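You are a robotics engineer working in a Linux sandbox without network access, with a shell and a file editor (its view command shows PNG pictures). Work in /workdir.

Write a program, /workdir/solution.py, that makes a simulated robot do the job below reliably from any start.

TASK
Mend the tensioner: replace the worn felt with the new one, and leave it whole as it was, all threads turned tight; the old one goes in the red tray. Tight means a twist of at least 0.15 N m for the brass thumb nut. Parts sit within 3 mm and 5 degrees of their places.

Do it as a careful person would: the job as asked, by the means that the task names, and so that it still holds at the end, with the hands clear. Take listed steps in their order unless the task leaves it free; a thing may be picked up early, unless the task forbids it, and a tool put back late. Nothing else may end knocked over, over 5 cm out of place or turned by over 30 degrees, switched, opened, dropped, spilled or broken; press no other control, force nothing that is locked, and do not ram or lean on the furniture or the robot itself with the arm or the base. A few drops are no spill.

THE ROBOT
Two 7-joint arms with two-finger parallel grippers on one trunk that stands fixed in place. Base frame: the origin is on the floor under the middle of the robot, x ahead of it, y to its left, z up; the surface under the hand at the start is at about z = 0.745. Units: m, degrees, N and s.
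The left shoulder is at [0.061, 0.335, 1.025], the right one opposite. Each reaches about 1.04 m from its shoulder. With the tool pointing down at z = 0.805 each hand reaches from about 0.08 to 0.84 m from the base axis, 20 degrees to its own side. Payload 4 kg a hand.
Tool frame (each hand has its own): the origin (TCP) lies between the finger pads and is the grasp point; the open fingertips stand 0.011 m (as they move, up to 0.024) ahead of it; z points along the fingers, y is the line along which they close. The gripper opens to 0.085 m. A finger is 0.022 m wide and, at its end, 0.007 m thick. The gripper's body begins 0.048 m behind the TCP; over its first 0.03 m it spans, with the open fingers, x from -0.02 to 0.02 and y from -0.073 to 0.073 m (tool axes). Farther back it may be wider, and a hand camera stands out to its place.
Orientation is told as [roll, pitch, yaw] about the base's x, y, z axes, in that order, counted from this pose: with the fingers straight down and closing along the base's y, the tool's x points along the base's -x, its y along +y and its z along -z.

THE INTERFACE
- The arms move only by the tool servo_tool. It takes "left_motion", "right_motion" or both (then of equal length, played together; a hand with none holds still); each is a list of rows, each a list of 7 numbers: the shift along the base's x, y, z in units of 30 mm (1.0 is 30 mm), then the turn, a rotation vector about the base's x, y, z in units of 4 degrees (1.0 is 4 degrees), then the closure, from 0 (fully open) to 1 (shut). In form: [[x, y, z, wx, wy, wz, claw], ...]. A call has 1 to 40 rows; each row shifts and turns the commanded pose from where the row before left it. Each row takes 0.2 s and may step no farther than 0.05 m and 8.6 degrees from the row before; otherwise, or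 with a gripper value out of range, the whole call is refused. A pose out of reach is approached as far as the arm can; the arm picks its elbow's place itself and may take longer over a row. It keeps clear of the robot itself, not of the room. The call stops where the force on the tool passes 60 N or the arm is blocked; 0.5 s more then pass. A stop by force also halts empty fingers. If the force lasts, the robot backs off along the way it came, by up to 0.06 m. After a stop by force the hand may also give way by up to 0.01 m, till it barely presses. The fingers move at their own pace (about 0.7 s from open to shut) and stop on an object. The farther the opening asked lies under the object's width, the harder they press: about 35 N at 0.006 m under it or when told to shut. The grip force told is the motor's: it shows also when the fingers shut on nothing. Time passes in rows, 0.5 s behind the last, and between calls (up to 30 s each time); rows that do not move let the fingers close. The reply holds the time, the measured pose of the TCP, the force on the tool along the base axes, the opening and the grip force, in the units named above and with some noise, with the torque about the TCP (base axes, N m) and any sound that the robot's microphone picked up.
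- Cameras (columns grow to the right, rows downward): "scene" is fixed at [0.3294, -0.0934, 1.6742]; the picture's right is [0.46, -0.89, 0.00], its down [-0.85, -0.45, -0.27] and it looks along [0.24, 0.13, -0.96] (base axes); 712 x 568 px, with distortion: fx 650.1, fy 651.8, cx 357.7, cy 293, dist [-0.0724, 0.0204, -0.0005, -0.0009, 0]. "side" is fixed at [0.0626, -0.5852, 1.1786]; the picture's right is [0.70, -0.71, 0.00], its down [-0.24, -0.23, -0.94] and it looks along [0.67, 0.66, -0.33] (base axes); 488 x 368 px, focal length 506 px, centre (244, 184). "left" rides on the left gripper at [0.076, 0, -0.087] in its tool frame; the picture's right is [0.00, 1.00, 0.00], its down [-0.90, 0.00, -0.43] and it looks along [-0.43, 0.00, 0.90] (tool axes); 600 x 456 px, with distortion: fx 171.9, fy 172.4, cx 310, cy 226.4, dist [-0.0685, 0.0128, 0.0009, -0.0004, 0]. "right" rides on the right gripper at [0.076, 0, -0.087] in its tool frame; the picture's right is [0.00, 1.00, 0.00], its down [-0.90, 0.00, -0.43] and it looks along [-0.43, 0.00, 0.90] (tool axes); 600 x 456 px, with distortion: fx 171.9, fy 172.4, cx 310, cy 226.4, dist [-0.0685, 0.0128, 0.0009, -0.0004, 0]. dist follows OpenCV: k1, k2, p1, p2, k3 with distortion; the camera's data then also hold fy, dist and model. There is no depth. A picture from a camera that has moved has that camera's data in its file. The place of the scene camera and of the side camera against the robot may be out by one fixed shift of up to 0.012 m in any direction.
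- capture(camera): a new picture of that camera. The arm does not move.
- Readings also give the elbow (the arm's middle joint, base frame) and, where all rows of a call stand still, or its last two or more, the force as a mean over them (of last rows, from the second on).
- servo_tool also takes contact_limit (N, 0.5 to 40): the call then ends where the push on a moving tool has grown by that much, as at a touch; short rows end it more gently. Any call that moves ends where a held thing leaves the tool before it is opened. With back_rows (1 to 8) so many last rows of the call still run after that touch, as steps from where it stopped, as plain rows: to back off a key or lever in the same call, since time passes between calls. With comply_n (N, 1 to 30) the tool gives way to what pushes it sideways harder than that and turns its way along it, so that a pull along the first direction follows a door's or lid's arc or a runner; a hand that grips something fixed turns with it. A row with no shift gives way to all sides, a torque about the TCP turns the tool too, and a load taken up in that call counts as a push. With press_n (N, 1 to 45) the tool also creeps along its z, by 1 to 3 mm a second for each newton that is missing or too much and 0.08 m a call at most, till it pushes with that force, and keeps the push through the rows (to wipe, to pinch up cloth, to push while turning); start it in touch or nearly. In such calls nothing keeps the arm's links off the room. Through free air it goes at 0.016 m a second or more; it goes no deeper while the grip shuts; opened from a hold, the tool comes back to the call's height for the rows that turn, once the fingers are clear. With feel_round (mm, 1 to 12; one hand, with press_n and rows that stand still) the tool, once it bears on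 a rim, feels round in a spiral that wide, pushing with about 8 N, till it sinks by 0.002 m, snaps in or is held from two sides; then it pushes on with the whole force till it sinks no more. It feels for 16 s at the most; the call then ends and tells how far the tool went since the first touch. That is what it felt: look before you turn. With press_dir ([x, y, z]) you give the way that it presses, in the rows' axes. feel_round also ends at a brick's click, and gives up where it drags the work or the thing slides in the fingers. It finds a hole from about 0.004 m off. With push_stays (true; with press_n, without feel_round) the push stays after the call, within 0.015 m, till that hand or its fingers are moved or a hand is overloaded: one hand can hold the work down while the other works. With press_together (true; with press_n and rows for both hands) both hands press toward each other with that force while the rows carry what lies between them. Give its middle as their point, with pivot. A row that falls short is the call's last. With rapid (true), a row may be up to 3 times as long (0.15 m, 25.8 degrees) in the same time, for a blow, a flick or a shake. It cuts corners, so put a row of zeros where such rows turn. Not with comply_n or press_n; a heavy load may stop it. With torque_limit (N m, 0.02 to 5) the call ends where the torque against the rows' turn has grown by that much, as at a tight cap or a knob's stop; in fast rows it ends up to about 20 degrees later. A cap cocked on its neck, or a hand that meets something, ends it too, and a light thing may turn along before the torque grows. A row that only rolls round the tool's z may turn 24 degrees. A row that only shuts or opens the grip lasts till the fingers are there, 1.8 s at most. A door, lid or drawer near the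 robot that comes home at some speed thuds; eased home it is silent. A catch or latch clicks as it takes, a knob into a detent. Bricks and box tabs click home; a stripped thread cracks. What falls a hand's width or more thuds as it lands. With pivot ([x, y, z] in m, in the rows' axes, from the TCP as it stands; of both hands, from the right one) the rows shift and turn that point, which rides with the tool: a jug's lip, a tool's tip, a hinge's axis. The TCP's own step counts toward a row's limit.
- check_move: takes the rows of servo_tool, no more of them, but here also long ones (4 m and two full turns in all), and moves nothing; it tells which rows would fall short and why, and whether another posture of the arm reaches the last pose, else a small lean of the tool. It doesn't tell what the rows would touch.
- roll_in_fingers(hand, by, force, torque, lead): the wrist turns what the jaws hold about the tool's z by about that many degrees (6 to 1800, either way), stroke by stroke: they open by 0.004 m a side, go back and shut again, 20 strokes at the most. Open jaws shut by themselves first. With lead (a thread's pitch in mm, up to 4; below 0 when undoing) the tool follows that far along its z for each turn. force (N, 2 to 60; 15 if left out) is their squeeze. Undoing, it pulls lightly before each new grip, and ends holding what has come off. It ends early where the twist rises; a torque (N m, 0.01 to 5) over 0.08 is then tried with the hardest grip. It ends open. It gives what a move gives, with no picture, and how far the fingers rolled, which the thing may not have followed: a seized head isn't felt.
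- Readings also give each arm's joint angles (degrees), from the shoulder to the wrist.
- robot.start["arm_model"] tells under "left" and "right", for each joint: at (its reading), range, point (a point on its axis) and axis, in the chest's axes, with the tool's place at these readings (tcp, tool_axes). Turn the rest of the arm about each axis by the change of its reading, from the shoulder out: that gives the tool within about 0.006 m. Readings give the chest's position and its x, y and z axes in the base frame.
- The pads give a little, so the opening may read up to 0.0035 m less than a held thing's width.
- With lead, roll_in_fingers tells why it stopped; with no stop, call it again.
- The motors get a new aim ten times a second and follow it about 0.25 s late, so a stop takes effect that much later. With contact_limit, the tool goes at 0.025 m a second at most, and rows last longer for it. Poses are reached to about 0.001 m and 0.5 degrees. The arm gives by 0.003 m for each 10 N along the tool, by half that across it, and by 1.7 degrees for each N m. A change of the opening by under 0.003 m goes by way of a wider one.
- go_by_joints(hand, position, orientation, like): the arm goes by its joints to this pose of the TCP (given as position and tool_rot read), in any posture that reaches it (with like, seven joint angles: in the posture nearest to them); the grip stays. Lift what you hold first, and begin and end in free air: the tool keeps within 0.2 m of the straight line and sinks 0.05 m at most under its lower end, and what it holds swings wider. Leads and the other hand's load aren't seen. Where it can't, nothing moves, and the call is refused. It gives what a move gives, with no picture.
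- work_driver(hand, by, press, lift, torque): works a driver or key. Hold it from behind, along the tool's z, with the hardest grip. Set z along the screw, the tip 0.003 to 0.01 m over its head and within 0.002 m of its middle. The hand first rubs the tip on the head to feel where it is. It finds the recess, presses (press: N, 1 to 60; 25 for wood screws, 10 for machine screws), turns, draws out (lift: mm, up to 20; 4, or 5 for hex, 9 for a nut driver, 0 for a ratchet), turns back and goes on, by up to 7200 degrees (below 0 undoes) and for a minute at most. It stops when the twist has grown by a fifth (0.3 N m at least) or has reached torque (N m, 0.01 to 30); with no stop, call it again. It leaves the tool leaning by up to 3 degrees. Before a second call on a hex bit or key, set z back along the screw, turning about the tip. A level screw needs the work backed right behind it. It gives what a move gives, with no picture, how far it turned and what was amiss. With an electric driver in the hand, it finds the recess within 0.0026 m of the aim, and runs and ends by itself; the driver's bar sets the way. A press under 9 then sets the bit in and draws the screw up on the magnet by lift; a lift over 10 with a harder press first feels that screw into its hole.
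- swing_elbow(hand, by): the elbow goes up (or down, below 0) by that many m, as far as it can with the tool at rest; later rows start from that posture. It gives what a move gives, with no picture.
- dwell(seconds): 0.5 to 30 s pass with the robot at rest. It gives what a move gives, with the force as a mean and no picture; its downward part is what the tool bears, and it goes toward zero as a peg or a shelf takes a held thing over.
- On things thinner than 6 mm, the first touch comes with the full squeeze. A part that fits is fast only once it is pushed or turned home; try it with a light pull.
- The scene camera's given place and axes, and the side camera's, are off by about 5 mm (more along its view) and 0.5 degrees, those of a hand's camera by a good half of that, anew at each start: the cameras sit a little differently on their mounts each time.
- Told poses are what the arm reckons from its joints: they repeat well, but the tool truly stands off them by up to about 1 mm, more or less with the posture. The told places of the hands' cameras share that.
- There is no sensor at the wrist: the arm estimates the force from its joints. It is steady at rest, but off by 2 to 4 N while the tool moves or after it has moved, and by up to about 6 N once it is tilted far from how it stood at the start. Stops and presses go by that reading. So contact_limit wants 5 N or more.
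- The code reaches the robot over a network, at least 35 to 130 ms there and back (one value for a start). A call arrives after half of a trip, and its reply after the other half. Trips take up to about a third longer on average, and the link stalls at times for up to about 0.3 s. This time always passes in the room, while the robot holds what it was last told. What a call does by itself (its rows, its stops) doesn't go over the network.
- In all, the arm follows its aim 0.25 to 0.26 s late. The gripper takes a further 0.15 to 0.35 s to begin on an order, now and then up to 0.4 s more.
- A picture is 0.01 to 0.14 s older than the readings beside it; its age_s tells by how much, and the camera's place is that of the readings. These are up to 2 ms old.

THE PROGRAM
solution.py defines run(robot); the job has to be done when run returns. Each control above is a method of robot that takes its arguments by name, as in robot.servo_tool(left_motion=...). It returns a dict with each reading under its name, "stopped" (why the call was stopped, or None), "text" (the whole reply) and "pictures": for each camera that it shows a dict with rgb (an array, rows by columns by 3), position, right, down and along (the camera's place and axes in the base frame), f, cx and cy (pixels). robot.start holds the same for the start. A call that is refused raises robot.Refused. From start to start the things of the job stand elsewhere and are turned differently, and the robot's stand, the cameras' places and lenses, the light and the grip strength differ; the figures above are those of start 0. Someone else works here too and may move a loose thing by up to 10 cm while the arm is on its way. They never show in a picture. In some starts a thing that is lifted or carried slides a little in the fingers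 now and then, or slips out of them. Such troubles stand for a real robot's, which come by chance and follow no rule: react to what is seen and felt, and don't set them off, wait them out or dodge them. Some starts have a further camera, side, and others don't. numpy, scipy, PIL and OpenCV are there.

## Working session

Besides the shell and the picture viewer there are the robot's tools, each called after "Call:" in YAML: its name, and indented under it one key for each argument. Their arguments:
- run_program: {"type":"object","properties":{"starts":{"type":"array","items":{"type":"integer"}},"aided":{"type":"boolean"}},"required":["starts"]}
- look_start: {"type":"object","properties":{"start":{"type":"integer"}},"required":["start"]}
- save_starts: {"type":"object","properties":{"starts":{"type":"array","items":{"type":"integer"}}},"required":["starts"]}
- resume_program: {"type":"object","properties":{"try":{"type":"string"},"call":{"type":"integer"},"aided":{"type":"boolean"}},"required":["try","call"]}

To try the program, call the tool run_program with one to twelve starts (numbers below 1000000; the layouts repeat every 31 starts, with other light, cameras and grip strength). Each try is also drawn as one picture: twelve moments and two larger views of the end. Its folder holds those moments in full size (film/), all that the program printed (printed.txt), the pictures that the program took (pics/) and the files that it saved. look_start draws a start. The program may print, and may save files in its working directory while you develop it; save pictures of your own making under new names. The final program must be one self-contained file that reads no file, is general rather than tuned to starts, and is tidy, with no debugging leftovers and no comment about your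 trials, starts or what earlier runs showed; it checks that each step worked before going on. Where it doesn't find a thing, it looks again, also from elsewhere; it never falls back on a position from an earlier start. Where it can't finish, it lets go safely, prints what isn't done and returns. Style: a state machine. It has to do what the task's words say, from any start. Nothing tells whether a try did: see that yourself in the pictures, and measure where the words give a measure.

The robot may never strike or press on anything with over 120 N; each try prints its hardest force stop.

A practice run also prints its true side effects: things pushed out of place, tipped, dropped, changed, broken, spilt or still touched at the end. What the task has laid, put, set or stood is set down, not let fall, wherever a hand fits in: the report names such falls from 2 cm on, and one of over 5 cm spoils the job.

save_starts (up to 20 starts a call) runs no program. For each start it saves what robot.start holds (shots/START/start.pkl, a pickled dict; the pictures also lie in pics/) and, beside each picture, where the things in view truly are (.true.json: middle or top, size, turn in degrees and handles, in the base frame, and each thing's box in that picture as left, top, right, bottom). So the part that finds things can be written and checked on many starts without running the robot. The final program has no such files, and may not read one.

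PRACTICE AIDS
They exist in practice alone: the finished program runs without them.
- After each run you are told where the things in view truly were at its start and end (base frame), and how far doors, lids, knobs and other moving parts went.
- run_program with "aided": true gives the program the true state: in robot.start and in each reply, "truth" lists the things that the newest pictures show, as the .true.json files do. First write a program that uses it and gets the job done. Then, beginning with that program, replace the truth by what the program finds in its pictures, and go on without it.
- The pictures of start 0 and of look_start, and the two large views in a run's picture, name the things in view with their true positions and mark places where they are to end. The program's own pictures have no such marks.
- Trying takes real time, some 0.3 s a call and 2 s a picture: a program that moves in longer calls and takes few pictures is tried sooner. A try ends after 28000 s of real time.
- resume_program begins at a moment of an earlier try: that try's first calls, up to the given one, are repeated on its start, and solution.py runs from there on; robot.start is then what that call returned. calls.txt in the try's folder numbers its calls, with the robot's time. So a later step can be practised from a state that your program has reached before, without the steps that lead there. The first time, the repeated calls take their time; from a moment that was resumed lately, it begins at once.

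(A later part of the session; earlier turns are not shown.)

Call:
run_program:
  starts: [0,1,6,11]
  aided: true

```text
start 0: the program ran to its end; ended at 269 s after 157 calls; force stops 0; side effects: none; picture: runs/008_start0/film.png
truly, at the start (base frame, m): new felt middle [0.614, 0.238, 0.766], turned -72.0 degrees; sprung pressure disc middle [0.67, 0.01, 0.772], turned -90.0 degrees; brass thumb nut middle [0.67, 0.01, 0.786], turned -90.0 degrees; worn felt middle [0.67, 0.01, 0.762], turned -90.0 degrees; scrap dish top [0.62, -0.22, 0.749], turned -90.0 degrees; coil turns tester middle [0.615, -0.442, 0.802], turned 0.0 degrees; felt holder middle [0.614, 0.238, 0.759], turned -72.0 degrees; tester power slider middle [0.565, -0.52, 0.783], slid to 0.0 (shut 0.0, open 0.018); red tray middle [0.62, -0.22, 0.755], turned -90.0 degrees; blue test button middle [0.639, -0.52, 0.776], slid to -0.0 (shut 0.0, open 0.003); tensioner leaflet middle [0.841, 0.012, 0.878], turned -87.0 degrees
truly, at the end (base frame, m): new felt middle [0.672, 0.006, 0.799], turned -93.0 degrees; sprung pressure disc middle [0.67, 0.011, 0.772], turned -96.0 degrees; brass thumb nut middle [0.67, 0.01, 0.789], turned -98.0 degrees; worn felt middle [0.67, 0.01, 0.762], turned -90.0 degrees; scrap dish top [0.612, -0.227, 0.749], turned -88.0 degrees; tensioner leaflet middle [0.841, 0.012, 0.878], turned -87.0 degrees; felt holder middle [0.614, 0.238, 0.759], turned -72.0 degrees; red tray middle [0.612, -0.227, 0.755], turned -88.0 degrees; tester power slider middle [0.565, -0.52, 0.783], slid to 0.0 (shut 0.0, open 0.018); coil turns tester middle [0.615, -0.442, 0.802], turned 0.0 degrees; blue test button middle [0.639, -0.52, 0.776],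 slid to -0.0 (shut 0.0, open 0.003)
truly, parts that move: tester power slider slides from 0 (shut) to 18 (open) mm: 0 at the start, 0 to 0 on the way, 0 at the end; blue test button slides from 0 (shut) to 3 (open) mm: -0 at the start, -0 to -0 on the way, -0 at the end
672, 0.006, 0.799], 0), ('sprung pr', [0.67, 0.011, 0.772], 0), ('brass thu', [0.67, 0.01, 0.789], 0), ('worn felt', [0.67, 0.01, 0.762], 0)]
  259.4 play11  p [0.6706, 0.0093, 0.773] e [ -0.8  -0.5 -46.5] r [-0.1, 0.2, -53.5] F [0.5, 0.7, -1.2] Tz -0.32 g 0.0356 30.6 el 0.11 q7 -144.9 ['stopped in row 11 (left hand): the arm was blocked (hand on something outside); the commanded pose is now the measured one']
CAP brass thumb nut held [('new felt', [0.672, 0.006, 0.799], 0), ('sprung pr', [0.67, 0.011, 0.772], 0), ('brass thu', [0.67, 0.01, 0.789], 0), ('worn felt', [0.67, 0.01, 0.762], 0)]
  261.6 play5  p [0.6707, 0.0092, 0.7731] e [  0.7  -0.8 -48.2] r [-0.1, 0.6, -53.6] F [-0.1, 0.6, -2.5] Tz 0.03 g 0.0356 30.9 el 0.11 q7 -145.1 ['stopped in row 5 (left hand): the arm was blocked (hand on something outside); the commanded pose is now the measured one']
  263.3 play3  p [0.6707, 0.0092, 0.7731] e [  0.7  -0.8 -48.2] r [-0.1, 0.6, -53.6] F [0.4, 0.7, -2.7] Tz 0.03 g 0.0356 30.2 el 0.11 q7 -145.2 ['stopped in row 3 (left hand): the arm was blocked (hand on something outside); the commanded pose is now the measured one']
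  264.9 play3  p [0.6707, 0.0092, 0.7731] e [  0.7  -0.8 -48.2] r [-0.1, 0.6, -53.6] F [0.0, -0.6, -3.4] Tz -0.08 g 0.0356 30.5 el 0.11 q7 -145.2 ['stopped in row 3 (left hand): the arm was blocked (hand on something outside); the commanded pose is now the measured one']
  266.6 play3  p [0.6707, 0.0092, 0.7731] e [  0.7  -0.8 -48.2] r [-0.1, 0.7, -53.7] F [1.6, 0.2, -3.8] Tz -0.28 g 0.0356 30.2 el 0.11 q7 -145.3 ['stopped in row 3 (left hand): the arm was blocked (hand on something outside); the commanded pose is now the measured one']
CAP nut over stud [('new felt', [0.672, 0.006, 0.799], 0), ('sprung pr', [0.67, 0.011, 0.772], 0), ('brass thu', [0.67, 0.01, 0.789], 0), ('worn felt', [0.67, 0.01, 0.762], 0)]
  267.8 play17 {'contact_limit': 6} p [0.6707, 0.0092, 0.7731] e [  0.7  -0.8 -33.2] r [-0.1, 0.7, -53.7] F [0.0, 2.1, -0.5] Tz -0.69 g 0.0356 30.7 el 0.11 q7 -145.3 ["stopped in row 3 (left hand): the force on the tool changed by as much as was asked; the commanded pose now lies on the row's line, as far along as the tool got"]
CAP nut down [('new felt', [0.672, 0.006, 0.799], 0), ('sprung pr', [0.67, 0.011, 0.772], 0), ('brass thu', [0.67, 0.01, 0.789], 0), ('worn felt', [0.67, 0.01, 0.762], 0)]
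  269.1 play3  p [0.6707, 0.0092, 0.7731] e [0. 0. 0.] r [-0.1, 0.7, -53.7] F [-0.2, -0.2, -2.2] Tz 0.27 g 0.0356 30.0 el 0.11 q7 -145.3

start 1: the program ran to its end; ended at 285 s after 159 calls; force stops 0; side effects: none; picture: runs/008_start1/film.png
truly, at the start (base frame, m): new felt middle [0.702, 0.292, 0.766], turned -104.0 degrees; sprung pressure disc middle [0.72, 0.06, 0.772], turned -90.0 degrees; brass thumb nut middle [0.72, 0.06, 0.786], turned -90.0 degrees; worn felt middle [0.72, 0.06, 0.762], turned -90.0 degrees; scrap dish top [0.67, -0.17, 0.749], turned -90.0 degrees; red tray middle [0.67, -0.17, 0.755], turned -90.0 degrees; coil turns tester middle [0.665, -0.393, 0.802], turned 0.0 degrees; tester power slider middle [0.615, -0.47, 0.783], slid to 0.0 (shut 0.0, open 0.018); felt holder middle [0.702, 0.292, 0.759], turned -104.0 degrees
truly, at the end (base frame, m): new felt middle [0.698, 0.078, 0.763], turned -33.0 degrees; sprung pressure disc middle [0.72, 0.06, 0.772], turned -115.0 degrees; brass thumb nut middle [0.72, 0.06, 0.79], turned 118.0 degrees; worn felt middle [0.721, 0.06, 0.762], turned -87.0 degrees; scrap dish top [0.67, -0.17, 0.749], turned -90.0 degrees; tensioner leaflet middle [0.905, 0.133, 0.878], turned -102.0 degrees; felt holder middle [0.702, 0.292, 0.759], turned -104.0 degrees; red tray middle [0.67, -0.17, 0.755], turned -90.0 degrees; tester power slider middle [0.615, -0.47, 0.783], slid to 0.0 (shut 0.0, open 0.018); coil turns tester middle [0.665, -0.393, 0.802], turned 0.0 degrees
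truly, parts that move: tester power slider slides from 0 (shut) to 18 (open) mm: 0 at the start, 0 to 0 on the way, 0 at the end; blue test button slides from 0 (shut) to 3 (open) mm: -0 at the start, -0 to -0 on the way, -0 at the end
', [0.698, 0.078, 0.763], 39), ('sprung pr', [0.72, 0.06, 0.772], 0), ('brass thu', [0.72, 0.06, 0.79], 0), ('worn felt', [0.721, 0.06, 0.762], 0)]
  275.3 play11  p [0.7205, 0.0594, 0.7728] e [  1.5  -0.9 -47.2] r [0.0, 0.6, -48.1] F [0.1, 1.6, -1.5] Tz -0.13 g 0.036 32.4 el 0.15 q7 -147.7 ['stopped in row 11 (left hand): the arm was blocked (hand on something outside); the commanded pose is now the measured one']
CAP brass thumb nut held [('new felt', [0.698, 0.078, 0.763], 39), ('sprung pr', [0.72, 0.06, 0.772], 0), ('brass thu', [0.72, 0.06, 0.79], 0), ('worn felt', [0.721, 0.06, 0.762], 0)]
  277.5 play5  p [0.7205, 0.0594, 0.7728] e [  0.5  -0.6 -48.3] r [-0.1, 0.5, -48.1] F [0.2, 2.1, -2.3] Tz -0.04 g 0.036 32.1 el 0.15 q7 -147.7 ['stopped in row 5 (left hand): the arm was blocked (hand on something outside); the commanded pose is now the measured one']
  279.2 play3  p [0.7205, 0.0594, 0.7729] e [  0.5  -0.6 -48.2] r [-0.1, 0.6, -48.1] F [-0.3, 1.0, -1.7] Tz 0.01 g 0.036 32.1 el 0.15 q7 -147.9 ['stopped in row 3 (left hand): the arm was blocked (hand on something outside); the commanded pose is now the measured one']
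  280.9 play3  p [0.7205, 0.0594, 0.7729] e [  0.5  -0.6 -48.2] r [-0.1, 0.6, -48.1] F [0.5, 1.6, -3.3] Tz -0.21 g 0.036 32.2 el 0.15 q7 -148.0 ['stopped in row 3 (left hand): the arm was blocked (hand on something outside); the commanded pose is now the measured one']
  282.7 play3  p [0.7205, 0.0594, 0.7729] e [  0.5  -0.6 -48.2] r [-0.2, 0.6, -48.1] F [-2.3, 1.4, -5.3] Tz 0.49 g 0.036 31.7 el 0.15 q7 -148.0 ['stopped in row 3 (left hand): the arm was blocked (hand on something outside); the commanded pose is now the measured one']
CAP nut over stud [('new felt', [0.698, 0.078, 0.763], 39), ('sprung pr', [0.72, 0.06, 0.772], 0), ('brass thu', [0.72, 0.06, 0.79], 0), ('worn felt', [0.721, 0.06, 0.762], 0)]
  283.9 play17 {'contact_limit': 6} p [0.7205, 0.0594, 0.7729] e [  0.5  -0.6 -33.2] r [-0.2, 0.6, -48.1] F [-0.7, 3.4, -2.4] Tz -0.25 g 0.036 31.4 el 0.15 q7 -148.0 ["stopped in row 3 (left hand): the force on the tool changed by as much as was asked; the commanded pose now lies on the row's line, as far along as the tool got"]
CAP nut down [('new felt', [0.698, 0.078, 0.763], 39), ('sprung pr', [0.72, 0.06, 0.772], 0), ('brass thu', [0.72, 0.06, 0.79], 0), ('worn felt', [0.721, 0.06, 0.762], 0)]
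  285.2 play3  p [0.7205, 0.0594, 0.7729] e [0. 0. 0.] r [-0.2, 0.6, -48.1] F [-1.1, 3.5, -1.6] Tz -0.36 g 0.036 32.1 el 0.15 q7 -148.0

start 6: the program ran to its end; ended at 257 s after 154 calls; force stops 0; side effects: felt new is still touched; picture: runs/008_start6/film.png
truly, at the start (base frame, m): new felt middle [0.784, -0.015, 0.766], turned -103.0 degrees; sprung pressure disc middle [0.693, -0.254, 0.772], turned -135.0 degrees; brass thumb nut middle [0.693, -0.254, 0.786], turned -135.0 degrees; worn felt middle [0.693, -0.254, 0.762], turned -135.0 degrees; scrap dish top [0.706, -0.106, 0.749], turned 120.0 degrees; coil turns tester middle [0.334, -0.536, 0.802], turned -45.0 degrees; tester power slider middle [0.244, -0.555, 0.783], slid to 0.0 (shut 0.0, open 0.018); red tray middle [0.706, -0.106, 0.755], turned 120.0 degrees; felt holder middle [0.784, -0.015, 0.759], turned -103.0 degrees; tensioner leaflet middle [0.872, -0.323, 0.878], turned -134.0 degrees
truly, at the end (base frame, m): new felt middle [0.685, -0.273, 0.768], turned -46.0 degrees; sprung pressure disc middle [0.693, -0.254, 0.772], turned -119.0 degrees; brass thumb nut middle [0.693, -0.254, 0.789], turned 119.0 degrees; worn felt middle [0.693, -0.254, 0.762], turned -135.0 degrees; scrap dish top [0.706, -0.105, 0.749], turned 120.0 degrees; red tray middle [0.706, -0.105, 0.755], turned 120.0 degrees; tensioner leaflet middle [0.872, -0.323, 0.878], turned -134.0 degrees; felt holder middle [0.784, -0.015, 0.759], turned -103.0 degrees; coil turns tester middle [0.334, -0.536, 0.802], turned -45.0 degrees
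truly, parts that move: tester power slider slides from 0 (shut) to 18 (open) mm: 0 at the start, 0 to 0 on the way, 0 at the end
.772], 0), ('brass thu', [0.693, -0.254, 0.789], 0), ('worn felt', [0.693, -0.254, 0.762], 0)]
  247.5 play11  p [0.6927, -0.2569, 0.7734] e [ -2.   -7.4 -47.8] r [-1.2, 1.1, -18.7] F [1.4, 0.0, -1.1] Tz -0.05 g 0.0416 32.7 el -0.36 q7 140.7 ['stopped in row 11 (right hand): the arm was blocked (hand on something outside); the commanded pose is now the measured one']
CAP brass thumb nut held [('new felt', [0.685, -0.273, 0.768], 88), ('sprung pr', [0.693, -0.254, 0.772], 0), ('brass thu', [0.693, -0.254, 0.789], 0), ('worn felt', [0.693, -0.254, 0.762], 0)]
  249.6 play5  p [0.6925, -0.2568, 0.7735] e [ -0.5  -2.8 -48. ] r [-1.3, 1.0, -18.8] F [3.0, -1.2, -2.5] Tz -0.01 g 0.0416 32.9 el -0.36 q7 140.4 ['stopped in row 5 (right hand): the arm was blocked (hand on something outside); the commanded pose is now the measured one']
  251.3 play3  p [0.6926, -0.2569, 0.7734] e [ -0.4  -2.9 -48.1] r [-1.2, 1.3, -18.7] F [3.5, 0.1, -1.5] Tz -0.28 g 0.0416 33.0 el -0.36 q7 140.8 ['stopped in row 3 (right hand): the arm was blocked (hand on something outside); the commanded pose is now the measured one']
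  252.9 play3  p [0.6925, -0.2569, 0.7734] e [ -0.5  -2.9 -48.1] r [-1.0, 1.2, -18.7] F [3.7, -0.5, -2.9] Tz -0.09 g 0.0416 32.4 el -0.36 q7 140.7 ['stopped in row 3 (right hand): the arm was blocked (hand on something outside); the commanded pose is now the measured one']
  254.6 play3  p [0.6925, -0.2568, 0.7735] e [ -0.5  -2.8 -48. ] r [-1.4, 1.3, -18.7] F [2.9, -0.5, -3.1] Tz -0.08 g 0.0416 33.2 el -0.36 q7 140.6 ['stopped in row 3 (right hand): the arm was blocked (hand on something outside); the commanded pose is now the measured one']
CAP nut over stud [('new felt', [0.685, -0.273, 0.768], 88), ('sprung pr', [0.693, -0.254, 0.772], 0), ('brass thu', [0.693, -0.254, 0.789], 0), ('worn felt', [0.693, -0.254, 0.762], 0)]
  255.9 play17 {'contact_limit': 6} p [0.6925, -0.2569, 0.7735] e [ -0.5  -2.9 -33. ] r [-1.3, 1.3, -18.6] F [0.8, -0.2, -1.3] Tz -0.1 g 0.0416 32.6 el -0.36 q7 140.7 ["stopped in row 4 (right hand): the force on the tool changed by as much as was asked; the commanded pose now lies on the row's line, as far along as the tool got"]
CAP nut down [('new felt', [0.685, -0.273, 0.768], 88), ('sprung pr', [0.693, -0.254, 0.772], 0), ('brass thu', [0.693, -0.254, 0.789], 0), ('worn felt', [0.693, -0.254, 0.762], 0)]
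  257.2 play3  p [0.6925, -0.2569, 0.7735] e [0. 0. 0.] r [-1.3, 1.3, -18.6] F [2.2, -0.2, -1.6] Tz -0.05 g 0.0416 32.3 el -0.36 q7 140.7

start 11: the program ran to its end; ended at 268 s after 161 calls; force stops 0; side effects: tens nut is still touched; picture: runs/008_start11/film.png
truly, at the start (base frame, m): new felt middle [0.601, 0.413, 0.766], turned -68.0 degrees; sprung pressure disc middle [0.67, 0.16, 0.772], turned -90.0 degrees; brass thumb nut middle [0.67, 0.16, 0.786], turned -90.0 degrees; worn felt middle [0.67, 0.16, 0.762], turned -90.0 degrees; scrap dish top [0.62, -0.07, 0.749], turned -90.0 degrees; felt holder middle [0.601, 0.413, 0.759], turned -68.0 degrees; red tray middle [0.62, -0.07, 0.755], turned -90.0 degrees; coil turns tester middle [0.615, -0.292, 0.802], turned 0.0 degrees; tensioner leaflet middle [0.853, 0.186, 0.878], turned -101.0 degrees
truly, at the end (base frame, m): new felt middle [0.669, 0.16, 0.762], turned -91.0 degrees; sprung pressure disc middle [0.67, 0.161, 0.772], turned -86.0 degrees; brass thumb nut middle [0.67, 0.16, 0.792], turned -86.0 degrees; worn felt middle [0.62, -0.07, 0.752], turned -107.0 degrees; scrap dish top [0.62, -0.07, 0.749], turned -90.0 degrees; tensioner leaflet middle [0.853, 0.186, 0.878], turned -101.0 degrees; red tray middle [0.62, -0.07, 0.755], turned -90.0 degrees; felt holder middle [0.601, 0.413, 0.759], turned -68.0 degrees; tester power slider middle [0.565, -0.37, 0.783], slid to 0.0 (shut 0.0, open 0.018); coil turns tester middle [0.615, -0.292, 0.802], turned 0.0 degrees; blue test button middle [0.639, -0.37, 0.776], slid to -0.0 (shut 0.0, open 0.003)
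truly, parts that move: tester power slider slides from 0 (shut) to 18 (open) mm: 0 at the start, 0 to 0 on the way, 0 at the end; blue test button slides from 0 (shut) to 3 (open) mm: -0 at the start, -0 to -0 on the way, -0 at the end
  p [0.5552, 0.1569, 0.7701] e [ 0.2  0.9 -0. ] r [0.1, 0.3, -44.8] F [-0.4, -0.8, -0.3] Tz 0.0 g 0.0435 0.1 el 0.15 q7 -132.5 
  254.4 play3  p [0.555, 0.1559, 0.7699] e [ 0.2  0.8 -0.3] r [-0.1, -0.2, -44.8] F [0.8, -0.2, -1.1] Tz -0.11 g 0.0435 0.0 el 0.15 q7 -132.1 
CAP brass thumb nut pre [('new felt', [0.669, 0.16, 0.762], 0), ('sprung pr', [0.67, 0.161, 0.772], 0), ('brass thu', [0.555, 0.156, 0.751], 0), ('worn felt', [0.62, -0.07, 0.752], 0)]
  256.0 play2  p [0.5551, 0.1559, 0.7699] e [ 0.3  0.8 -0.3] r [-0.1, -0.2, -44.8] F [0.6, -0.2, -1.2] Tz -0.1 g 0.0289 31.6 el 0.15 q7 -132.1 
CAP brass thumb nut grip [('new felt', [0.669, 0.16, 0.762], 0), ('sprung pr', [0.67, 0.161, 0.772], 0), ('brass thu', [0.555, 0.156, 0.752], 1), ('worn felt', [0.62, -0.07, 0.752], 0)]
  258.8 play11  p [0.555, 0.1557, 0.8252] e [0.2 0.6 0. ] r [-0.1, -0.2, -44.8] F [-0.8, 0.1, -2.9] Tz -0.25 g 0.0289 32.2 el 0.16 q7 -134.2 
CAP brass thumb nut held [('new felt', [0.669, 0.16, 0.762], 0), ('sprung pr', [0.67, 0.161, 0.772], 0), ('brass thu', [0.555, 0.156, 0.807], 1), ('worn felt', [0.62, -0.07, 0.752], 0)]
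  260.8 play7  p [0.6697, 0.1609, 0.821] e [-0.3  0.9 -0.1] r [0.0, 0.0, -41.0] F [-1.0, -0.4, -1.8] Tz -0.05 g 0.0289 32.4 el 0.17 q7 -139.3 
  261.9 play3  p [0.6698, 0.1601, 0.8205] e [-0.5  1.  -0.8] r [0.0, 0.0, -41.0] F [-0.7, 0.0, -1.0] Tz -0.02 g 0.0289 32.5 el 0.17 q7 -139.4 
  263.1 play3  p [0.67, 0.1602, 0.8215] e [-0.5  1.2 -0.4] r [0.0, 0.0, -41.0] F [-1.2, -0.1, -1.2] Tz -0.08 g 0.0289 32.1 el 0.17 q7 -139.4 
  264.2 play3  p [0.67, 0.1602, 0.8214] e [-0.5  1.4 -0.2] r [0.0, 0.0, -41.0] F [-1.3, -0.1, -1.1] Tz -0.01 g 0.0289 32.4 el 0.17 q7 -139.4 
CAP nut over stud [('new felt', [0.669, 0.16, 0.762], 0), ('sprung pr', [0.67, 0.161, 0.772], 0), ('brass thu', [0.669, 0.16, 0.803], 1), ('worn felt', [0.62, -0.07, 0.752], 0)]
  266.6 play8 {'contact_limit': 6} p [0.6702, 0.1596, 0.8108] e [ 0.2 -0.4  4.7] r [0.0, -0.1, -41.0] F [-0.4, -1.5, 1.5] Tz 0.04 g 0.0289 31.8 el 0.17 q7 -139.2 ["stopped in row 8 (left hand): the force on the tool changed by as much as was asked; the commanded pose now lies on the row's line, as far along as the tool got"]
CAP nut down [('new felt', [0.669, 0.16, 0.762], 0), ('sprung pr', [0.67, 0.161, 0.772], 0), ('brass thu', [0.67, 0.16, 0.792], 0), ('worn felt', [0.62, -0.07, 0.752], 0)]
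  267.8 play3  p [0.6702, 0.1597, 0.8108] e [0.  0.1 0. ] r [0.0, -0.1, -41.0] F [0.7, -2.9, 1.0] Tz 0.05 g 0.0289 32.2 el 0.17 q7 -139.1
```

```bash
cd /workdir; ls -la --time-style=full-iso runs/008*/printed.txt runs/008*/solution.py | cut -c35-; for s in 0 1 6; do echo == $s; grep -n -m1 -B12 -A4 strokes runs/008_start$s/printed.txt | cut -c1-210; done
```

```text
6-12-23 10:39:23.071297842 +0000 runs/008_start0/printed.txt
6-12-23 10:32:12.632673538 +0000 runs/008_start0/solution.py
6-12-23 10:39:56.957295328 +0000 runs/008_start1/printed.txt
6-12-23 10:32:07.873006072 +0000 runs/008_start1/solution.py
6-12-23 10:39:09.645293599 +0000 runs/008_start11/printed.txt
6-12-23 10:32:08.018827223 +0000 runs/008_start11/solution.py
6-12-23 10:39:27.993294270 +0000 runs/008_start6/printed.txt
6-12-23 10:32:07.673283544 +0000 runs/008_start6/solution.py
== 0
22-  46.3 play2  p [0.6704, 0.0096, 0.8251] e [ 0.4 -0.4  0.1] r [0.2, 0.0, -53.2] F [-0.3, -0.7, 0.1] Tz -0.1 g 0.0425 0.0 el 0.12 q7 -146.6 
23-  47.8 play5  p [0.6702, 0.0099, 0.8043] e [ 0.2 -0.1 -0. ] r [0.2, 0.0, -53.2] F [1.4, -0.6, 0.0] Tz 0.02 g 0.0425 0.1 el 0.12 q7 -146.2 
24-CAP pregrip [('new felt', [0.614, 0.238, 0.766], 0), ('sprung pr', [0.67, 0.01, 0.772], 0), ('brass thu', [0.67, 0.01, 0.786], 0), ('worn felt', [0.67, 0.01, 0.762], 0)]
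25-  53.8 play15  p [0.6703, 0.0097, 0.8042] e [ 0.3 -0.3 -2.5] r [-0.1, -0.2, -52.8] F [1.2, -0.8, -7.9] Tz -0.03 g 0.0292 20.2 el 0.11 q7 -145.7 
26-  60.1 play16  p [0.6699, 0.0103, 0.8045] e [-0.1  0.3 -2.5] r [-0.3, -0.1, -52.8] F [-1.3, 2.8, -5.2] Tz 0.05 g 0.0292 20.7 el 0.11 q7 -145.5 
27-  66.7 play16  p [0.6698, 0.0105, 0.8051] e [-0.2  0.5 -2.2] r [-0.3, -0.2, -53.0] F [0.1, 2.3, -6.2] Tz -0.02 g 0.0288 20.2 el 0.11 q7 -145.3 
28-  73.3 play16  p [0.6697, 0.0103, 0.8063] e [-0.3  0.3 -1.4] r [-0.3, -0.1, -52.7] F [-0.4, 1.6, -1.9] Tz -0.05 g 0.0288 20.7 el 0.11 q7 -145.5 
29-  79.9 play16  p [0.6697, 0.0103, 0.8062] e [-0.3  0.3 -1.8] r [-0.2, -0.1, -52.8] F [0.2, 1.7, -2.8] Tz 0.0 g 0.0288 20.6 el 0.11 q7 -145.4 
30-  86.5 play16  p [0.6698, 0.0104, 0.8071] e [-0.2  0.4 -1.2] r [-0.2, 0.3, -53.1] F [-0.5, 3.0, -4.3] Tz 0.05 g 0.0288 20.3 el 0.11 q7 -145.5 
31-  93.3 play16  p [0.6696, 0.0107, 0.8078] e [-0.4  0.7 -0.9] r [-0.3, 0.0, -52.8] F [-1.2, 1.5, -2.8] Tz 0.05 g 0.0288 20.9 el 0.11 q7 -145.4 
32-  100.0 play16  p [0.6702, 0.01, 0.8083] e [ 0.2  0.  -0.7] r [-0.2, -0.2, -53.1] F [1.3, -0.6, -6.2] Tz 0.0 g 0.0288 21.0 el 0.11 q7 -145.0 
33-  106.6 play16  p [0.67, 0.0103, 0.8088] e [ 0.   0.3 -0.5] r [-0.2, -0.3, -52.9] F [-0.8, 1.8, -3.1] Tz 0.02 g 0.0288 20.4 el 0.11 q7 -145.3 
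34:strokes 9
35-CAP nut off [('new felt', [0.614, 0.238, 0.766], 0), ('sprung pr', [0.67, 0.01, 0.772], 0), ('brass thu', [0.67, 0.01, 0.789], 0), ('worn felt', [0.67, 0.01, 0.762], 0)]
36-  108.0 play4  p [0.6699, 0.0101, 0.8091] e [ -0.1   0.1 -12.2] r [-0.3, 0.2, -52.8] F [6.5, -2.4, -13.4] Tz 0.01 g 0.0288 20.5 el 0.11 q7 -145.8 
37-CAP nut held [('new felt', [0.614, 0.238, 0.766], 0), ('sprung pr', [0.67, 0.01, 0.772], 0), ('brass thu', [0.67, 0.01, 0.789], 0), ('worn felt', [0.67, 0.01, 0.762], 0)]
38-  109.4 play9  p [0.6266, 0.0131, 0.8262] e [ 70.1 -17.9  50.9] r [0.2, -0.8, -54.3] F [2.3, 0.1, -2.3] Tz -0.02 g 0.0223 0.0 el 0.11 q7 -142.4 ['stopped in row 4 (left hand): the held thing left the tool; t
== 1
24-CAP pregrip [('new felt', [0.702, 0.292, 0.766], 0), ('sprung pr', [0.72, 0.06, 0.772], 0), ('brass thu', [0.72, 0.06, 0.786], 0), ('worn felt', [0.72, 0.06, 0.762], 0)]
25-  56.6 play15  p [0.7202, 0.06, 0.804] e [ 0.2  0.  -2.5] r [-0.1, 0.0, -47.3] F [1.5, 0.6, -5.2] Tz 0.01 g 0.0293 19.0 el 0.13 q7 -145.4 
26-  64.0 play16  p [0.7201, 0.0602, 0.8046] e [ 0.1  0.2 -2.2] r [-0.2, -0.1, -47.6] F [1.5, 0.2, -6.4] Tz -0.02 g 0.0293 18.7 el 0.13 q7 -144.8 
27-  71.0 play16  p [0.7196, 0.0604, 0.8052] e [-0.4  0.4 -1.9] r [-0.1, -0.1, -47.3] F [-1.7, 2.1, -2.4] Tz -0.2 g 0.0293 24.0 el 0.13 q7 -145.2 
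28-  77.9 play16  p [0.72, 0.06, 0.8056] e [ 0.   0.  -1.9] r [-0.2, -0.1, -47.6] F [0.1, 0.4, -4.4] Tz -0.16 g 0.0293 24.4 el 0.14 q7 -145.0 
29-  85.1 play16  p [0.7199, 0.0601, 0.8068] e [-0.1  0.1 -1. ] r [-0.1, -0.2, -47.7] F [0.3, -1.3, -1.1] Tz -0.13 g 0.0293 23.9 el 0.13 q7 -144.8 
30-  92.0 play16  p [0.7197, 0.0603, 0.8066] e [-0.3  0.3 -1.5] r [-0.2, -0.1, -47.3] F [-3.0, 1.9, -1.2] Tz -0.08 g 0.0288 24.6 el 0.13 q7 -145.1 
31-  99.0 play16  p [0.72, 0.0601, 0.8075] e [ 0.   0.1 -1. ] r [-0.2, 0.2, -47.4] F [0.1, 0.6, -4.5] Tz -0.02 g 0.0293 24.5 el 0.14 q7 -145.9 
32-  105.9 play16  p [0.7198, 0.0603, 0.808] e [-0.2  0.3 -0.8] r [-0.3, -0.2, -47.6] F [1.5, -1.9, -4.2] Tz -0.22 g 0.0288 24.6 el 0.14 q7 -144.9 
33-  112.9 play16  p [0.7198, 0.0603, 0.808] e [-0.2  0.3 -1.1] r [-0.3, 0.0, -47.5] F [-1.4, 1.4, -2.7] Tz 0.06 g 0.0288 24.6 el 0.14 q7 -145.3 
34-  119.8 play16  p [0.72, 0.0603, 0.8087] e [ 0.   0.3 -0.8] r [-0.3, -0.1, -47.4] F [1.8, -0.1, -3.7] Tz -0.08 g 0.0293 23.5 el 0.14 q7 -145.2 
35-  126.8 play16  p [0.7203, 0.06, 0.8097] e [ 0.3  0.  -0.1] r [-0.2, -0.1, -47.6] F [1.0, -1.5, -3.4] Tz -0.09 g 0.0293 24.7 el 0.14 q7 -145.2 
36:strokes 11
37-CAP nut off [('new felt', [0.702, 0.292, 0.766], 0), ('sprung pr', [0.72, 0.06, 0.772], 0), ('brass thu', [0.72, 0.06, 0.79], 0), ('worn felt', [0.72, 0.06, 0.762], 0)]
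38-  128.3 play4  p [0.7203, 0.0599, 0.8098] e [  0.3  -0.1 -12. ] r [-0.3, 0.1, -47.7] F [6.6, -3.8, -10.4] Tz -0.03 g 0.0293 24.7 el 0.14 q7 -145.5 
39-CAP nut held [('new felt', [0.702, 0.292, 0.766], 0), ('sprung pr', [0.72, 0.06, 0.772], 0), ('brass thu', [0.72, 0.06, 0.79], 0), ('worn felt', [0.72, 0.06, 0.762], 0)]
40-  129.7 play9  p [0.6833, 0.0553, 0.8293] e [ 78.3 -14.7  54.2] r [0.4, -1.2, -48.9] F [0.8, -0.2, 0.1] Tz -0.07 g 0.0235 0.1 el 0.11 q7 -138.9 ['stopped in row 4 (left hand): the held thing left the tool; t
== 6
21-  43.8 play1  p [0.6929, -0.2539, 0.8248] e [-0.1  0.1 -0.2] r [0.1, -0.1, -17.8] F [-1.2, 0.6, -0.4] Tz -0.12 g 0.0152 0.1 el -0.35 q7 144.2 
22-  45.2 play2  p [0.6929, -0.254, 0.8248] e [-0.1  0.  -0.2] r [0.1, -0.1, -17.8] F [-0.9, 0.8, -0.3] Tz -0.1 g 0.0422 0.1 el -0.35 q7 144.2 
23-  46.8 play5  p [0.6929, -0.2541, 0.8043] e [-0.1 -0.1 -0.2] r [0.1, -0.1, -17.8] F [-0.3, 0.0, 0.2] Tz 0.02 g 0.0422 0.0 el -0.35 q7 143.9 
24-CAP pregrip [('new felt', [0.784, -0.015, 0.766], 0), ('sprung pr', [0.693, -0.254, 0.772], 0), ('brass thu', [0.693, -0.254, 0.786], 0), ('worn felt', [0.693, -0.254, 0.762], 0)]
25-  52.4 play15  p [0.693, -0.2546, 0.8047] e [ 0.  -0.6 -2.2] r [-0.2, -0.1, -17.5] F [1.3, -0.9, -4.5] Tz -0.12 g 0.03 31.5 el -0.35 q7 144.0 
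26-  58.5 play16  p [0.693, -0.2545, 0.8059] e [ 0.  -0.5 -1.3] r [-0.2, 0.1, -17.8] F [-0.9, -1.1, -4.3] Tz -0.12 g 0.03 31.8 el -0.35 q7 143.9 
27-  64.5 play16  p [0.6932, -0.2546, 0.8054] e [ 0.2 -0.6 -2.1] r [-0.2, -0.2, -17.5] F [2.7, -0.7, -4.2] Tz -0.14 g 0.03 31.3 el -0.35 q7 143.9 
28-  70.4 play16  p [0.6928, -0.2544, 0.8065] e [-0.2 -0.4 -1.4] r [-0.2, 0.0, -17.8] F [-1.6, -1.5, -4.5] Tz -0.07 g 0.03 32.4 el -0.35 q7 143.7 
29-  76.3 play16  p [0.693, -0.2545, 0.807] e [ 0.  -0.5 -1.2] r [-0.2, -0.1, -17.9] F [-1.3, -1.0, -3.8] Tz -0.06 g 0.03 31.4 el -0.35 q7 143.4 
30-  82.3 play16  p [0.693, -0.2546, 0.8071] e [ 0.  -0.6 -1.4] r [-0.3, -0.1, -17.8] F [-1.7, -1.8, -5.4] Tz 0.1 g 0.03 31.8 el -0.35 q7 143.4 
31-  88.2 play16  p [0.6929, -0.2546, 0.8081] e [-0.1 -0.6 -0.8] r [-0.2, 0.2, -17.6] F [-0.5, -0.8, -4.1] Tz 0.01 g 0.03 31.9 el -0.35 q7 144.0 
32-  94.4 play16  p [0.6929, -0.2545, 0.8087] e [-0.1 -0.5 -0.5] r [-0.1, -0.1, -17.6] F [1.1, -1.8, -1.8] Tz -0.13 g 0.03 31.6 el -0.35 q7 143.6 
33:strokes 8
34-CAP nut off [('new felt', [0.784, -0.015, 0.766], 0), ('sprung pr', [0.693, -0.254, 0.772], 0), ('brass thu', [0.693, -0.254, 0.789], 0), ('worn felt', [0.693, -0.254, 0.762], 0)]
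35-  95.8 play4  p [0.6914, -0.254, 0.812] e [-1.6  0.  -9.2] r [-0.4, 0.4, -17.5] F [3.2, 0.0, -14.1] Tz -0.06 g 0.029 30.1 el -0.35 q7 143.7 
36-CAP nut held [('new felt', [0.784, -0.015, 0.766], 0), ('sprung pr', [0.693, -0.254, 0.772], 0), ('brass thu', [0.693, -0.254, 0.789], 0), ('worn felt', [0.693, -0.254, 0.762], 0)]
37-  97.2 play9  p [0.6574, -0.2702, 0.8217] e [69.1 32.4 46.2] r [0.1, -0.2, -18.6] F [0.2, 0.5, 0.1] Tz -0.1 g 0.0241 0.1 el -0.37 q7 141.8 ['stopped in row 4 (right hand): the held thing left the tool; the c
```

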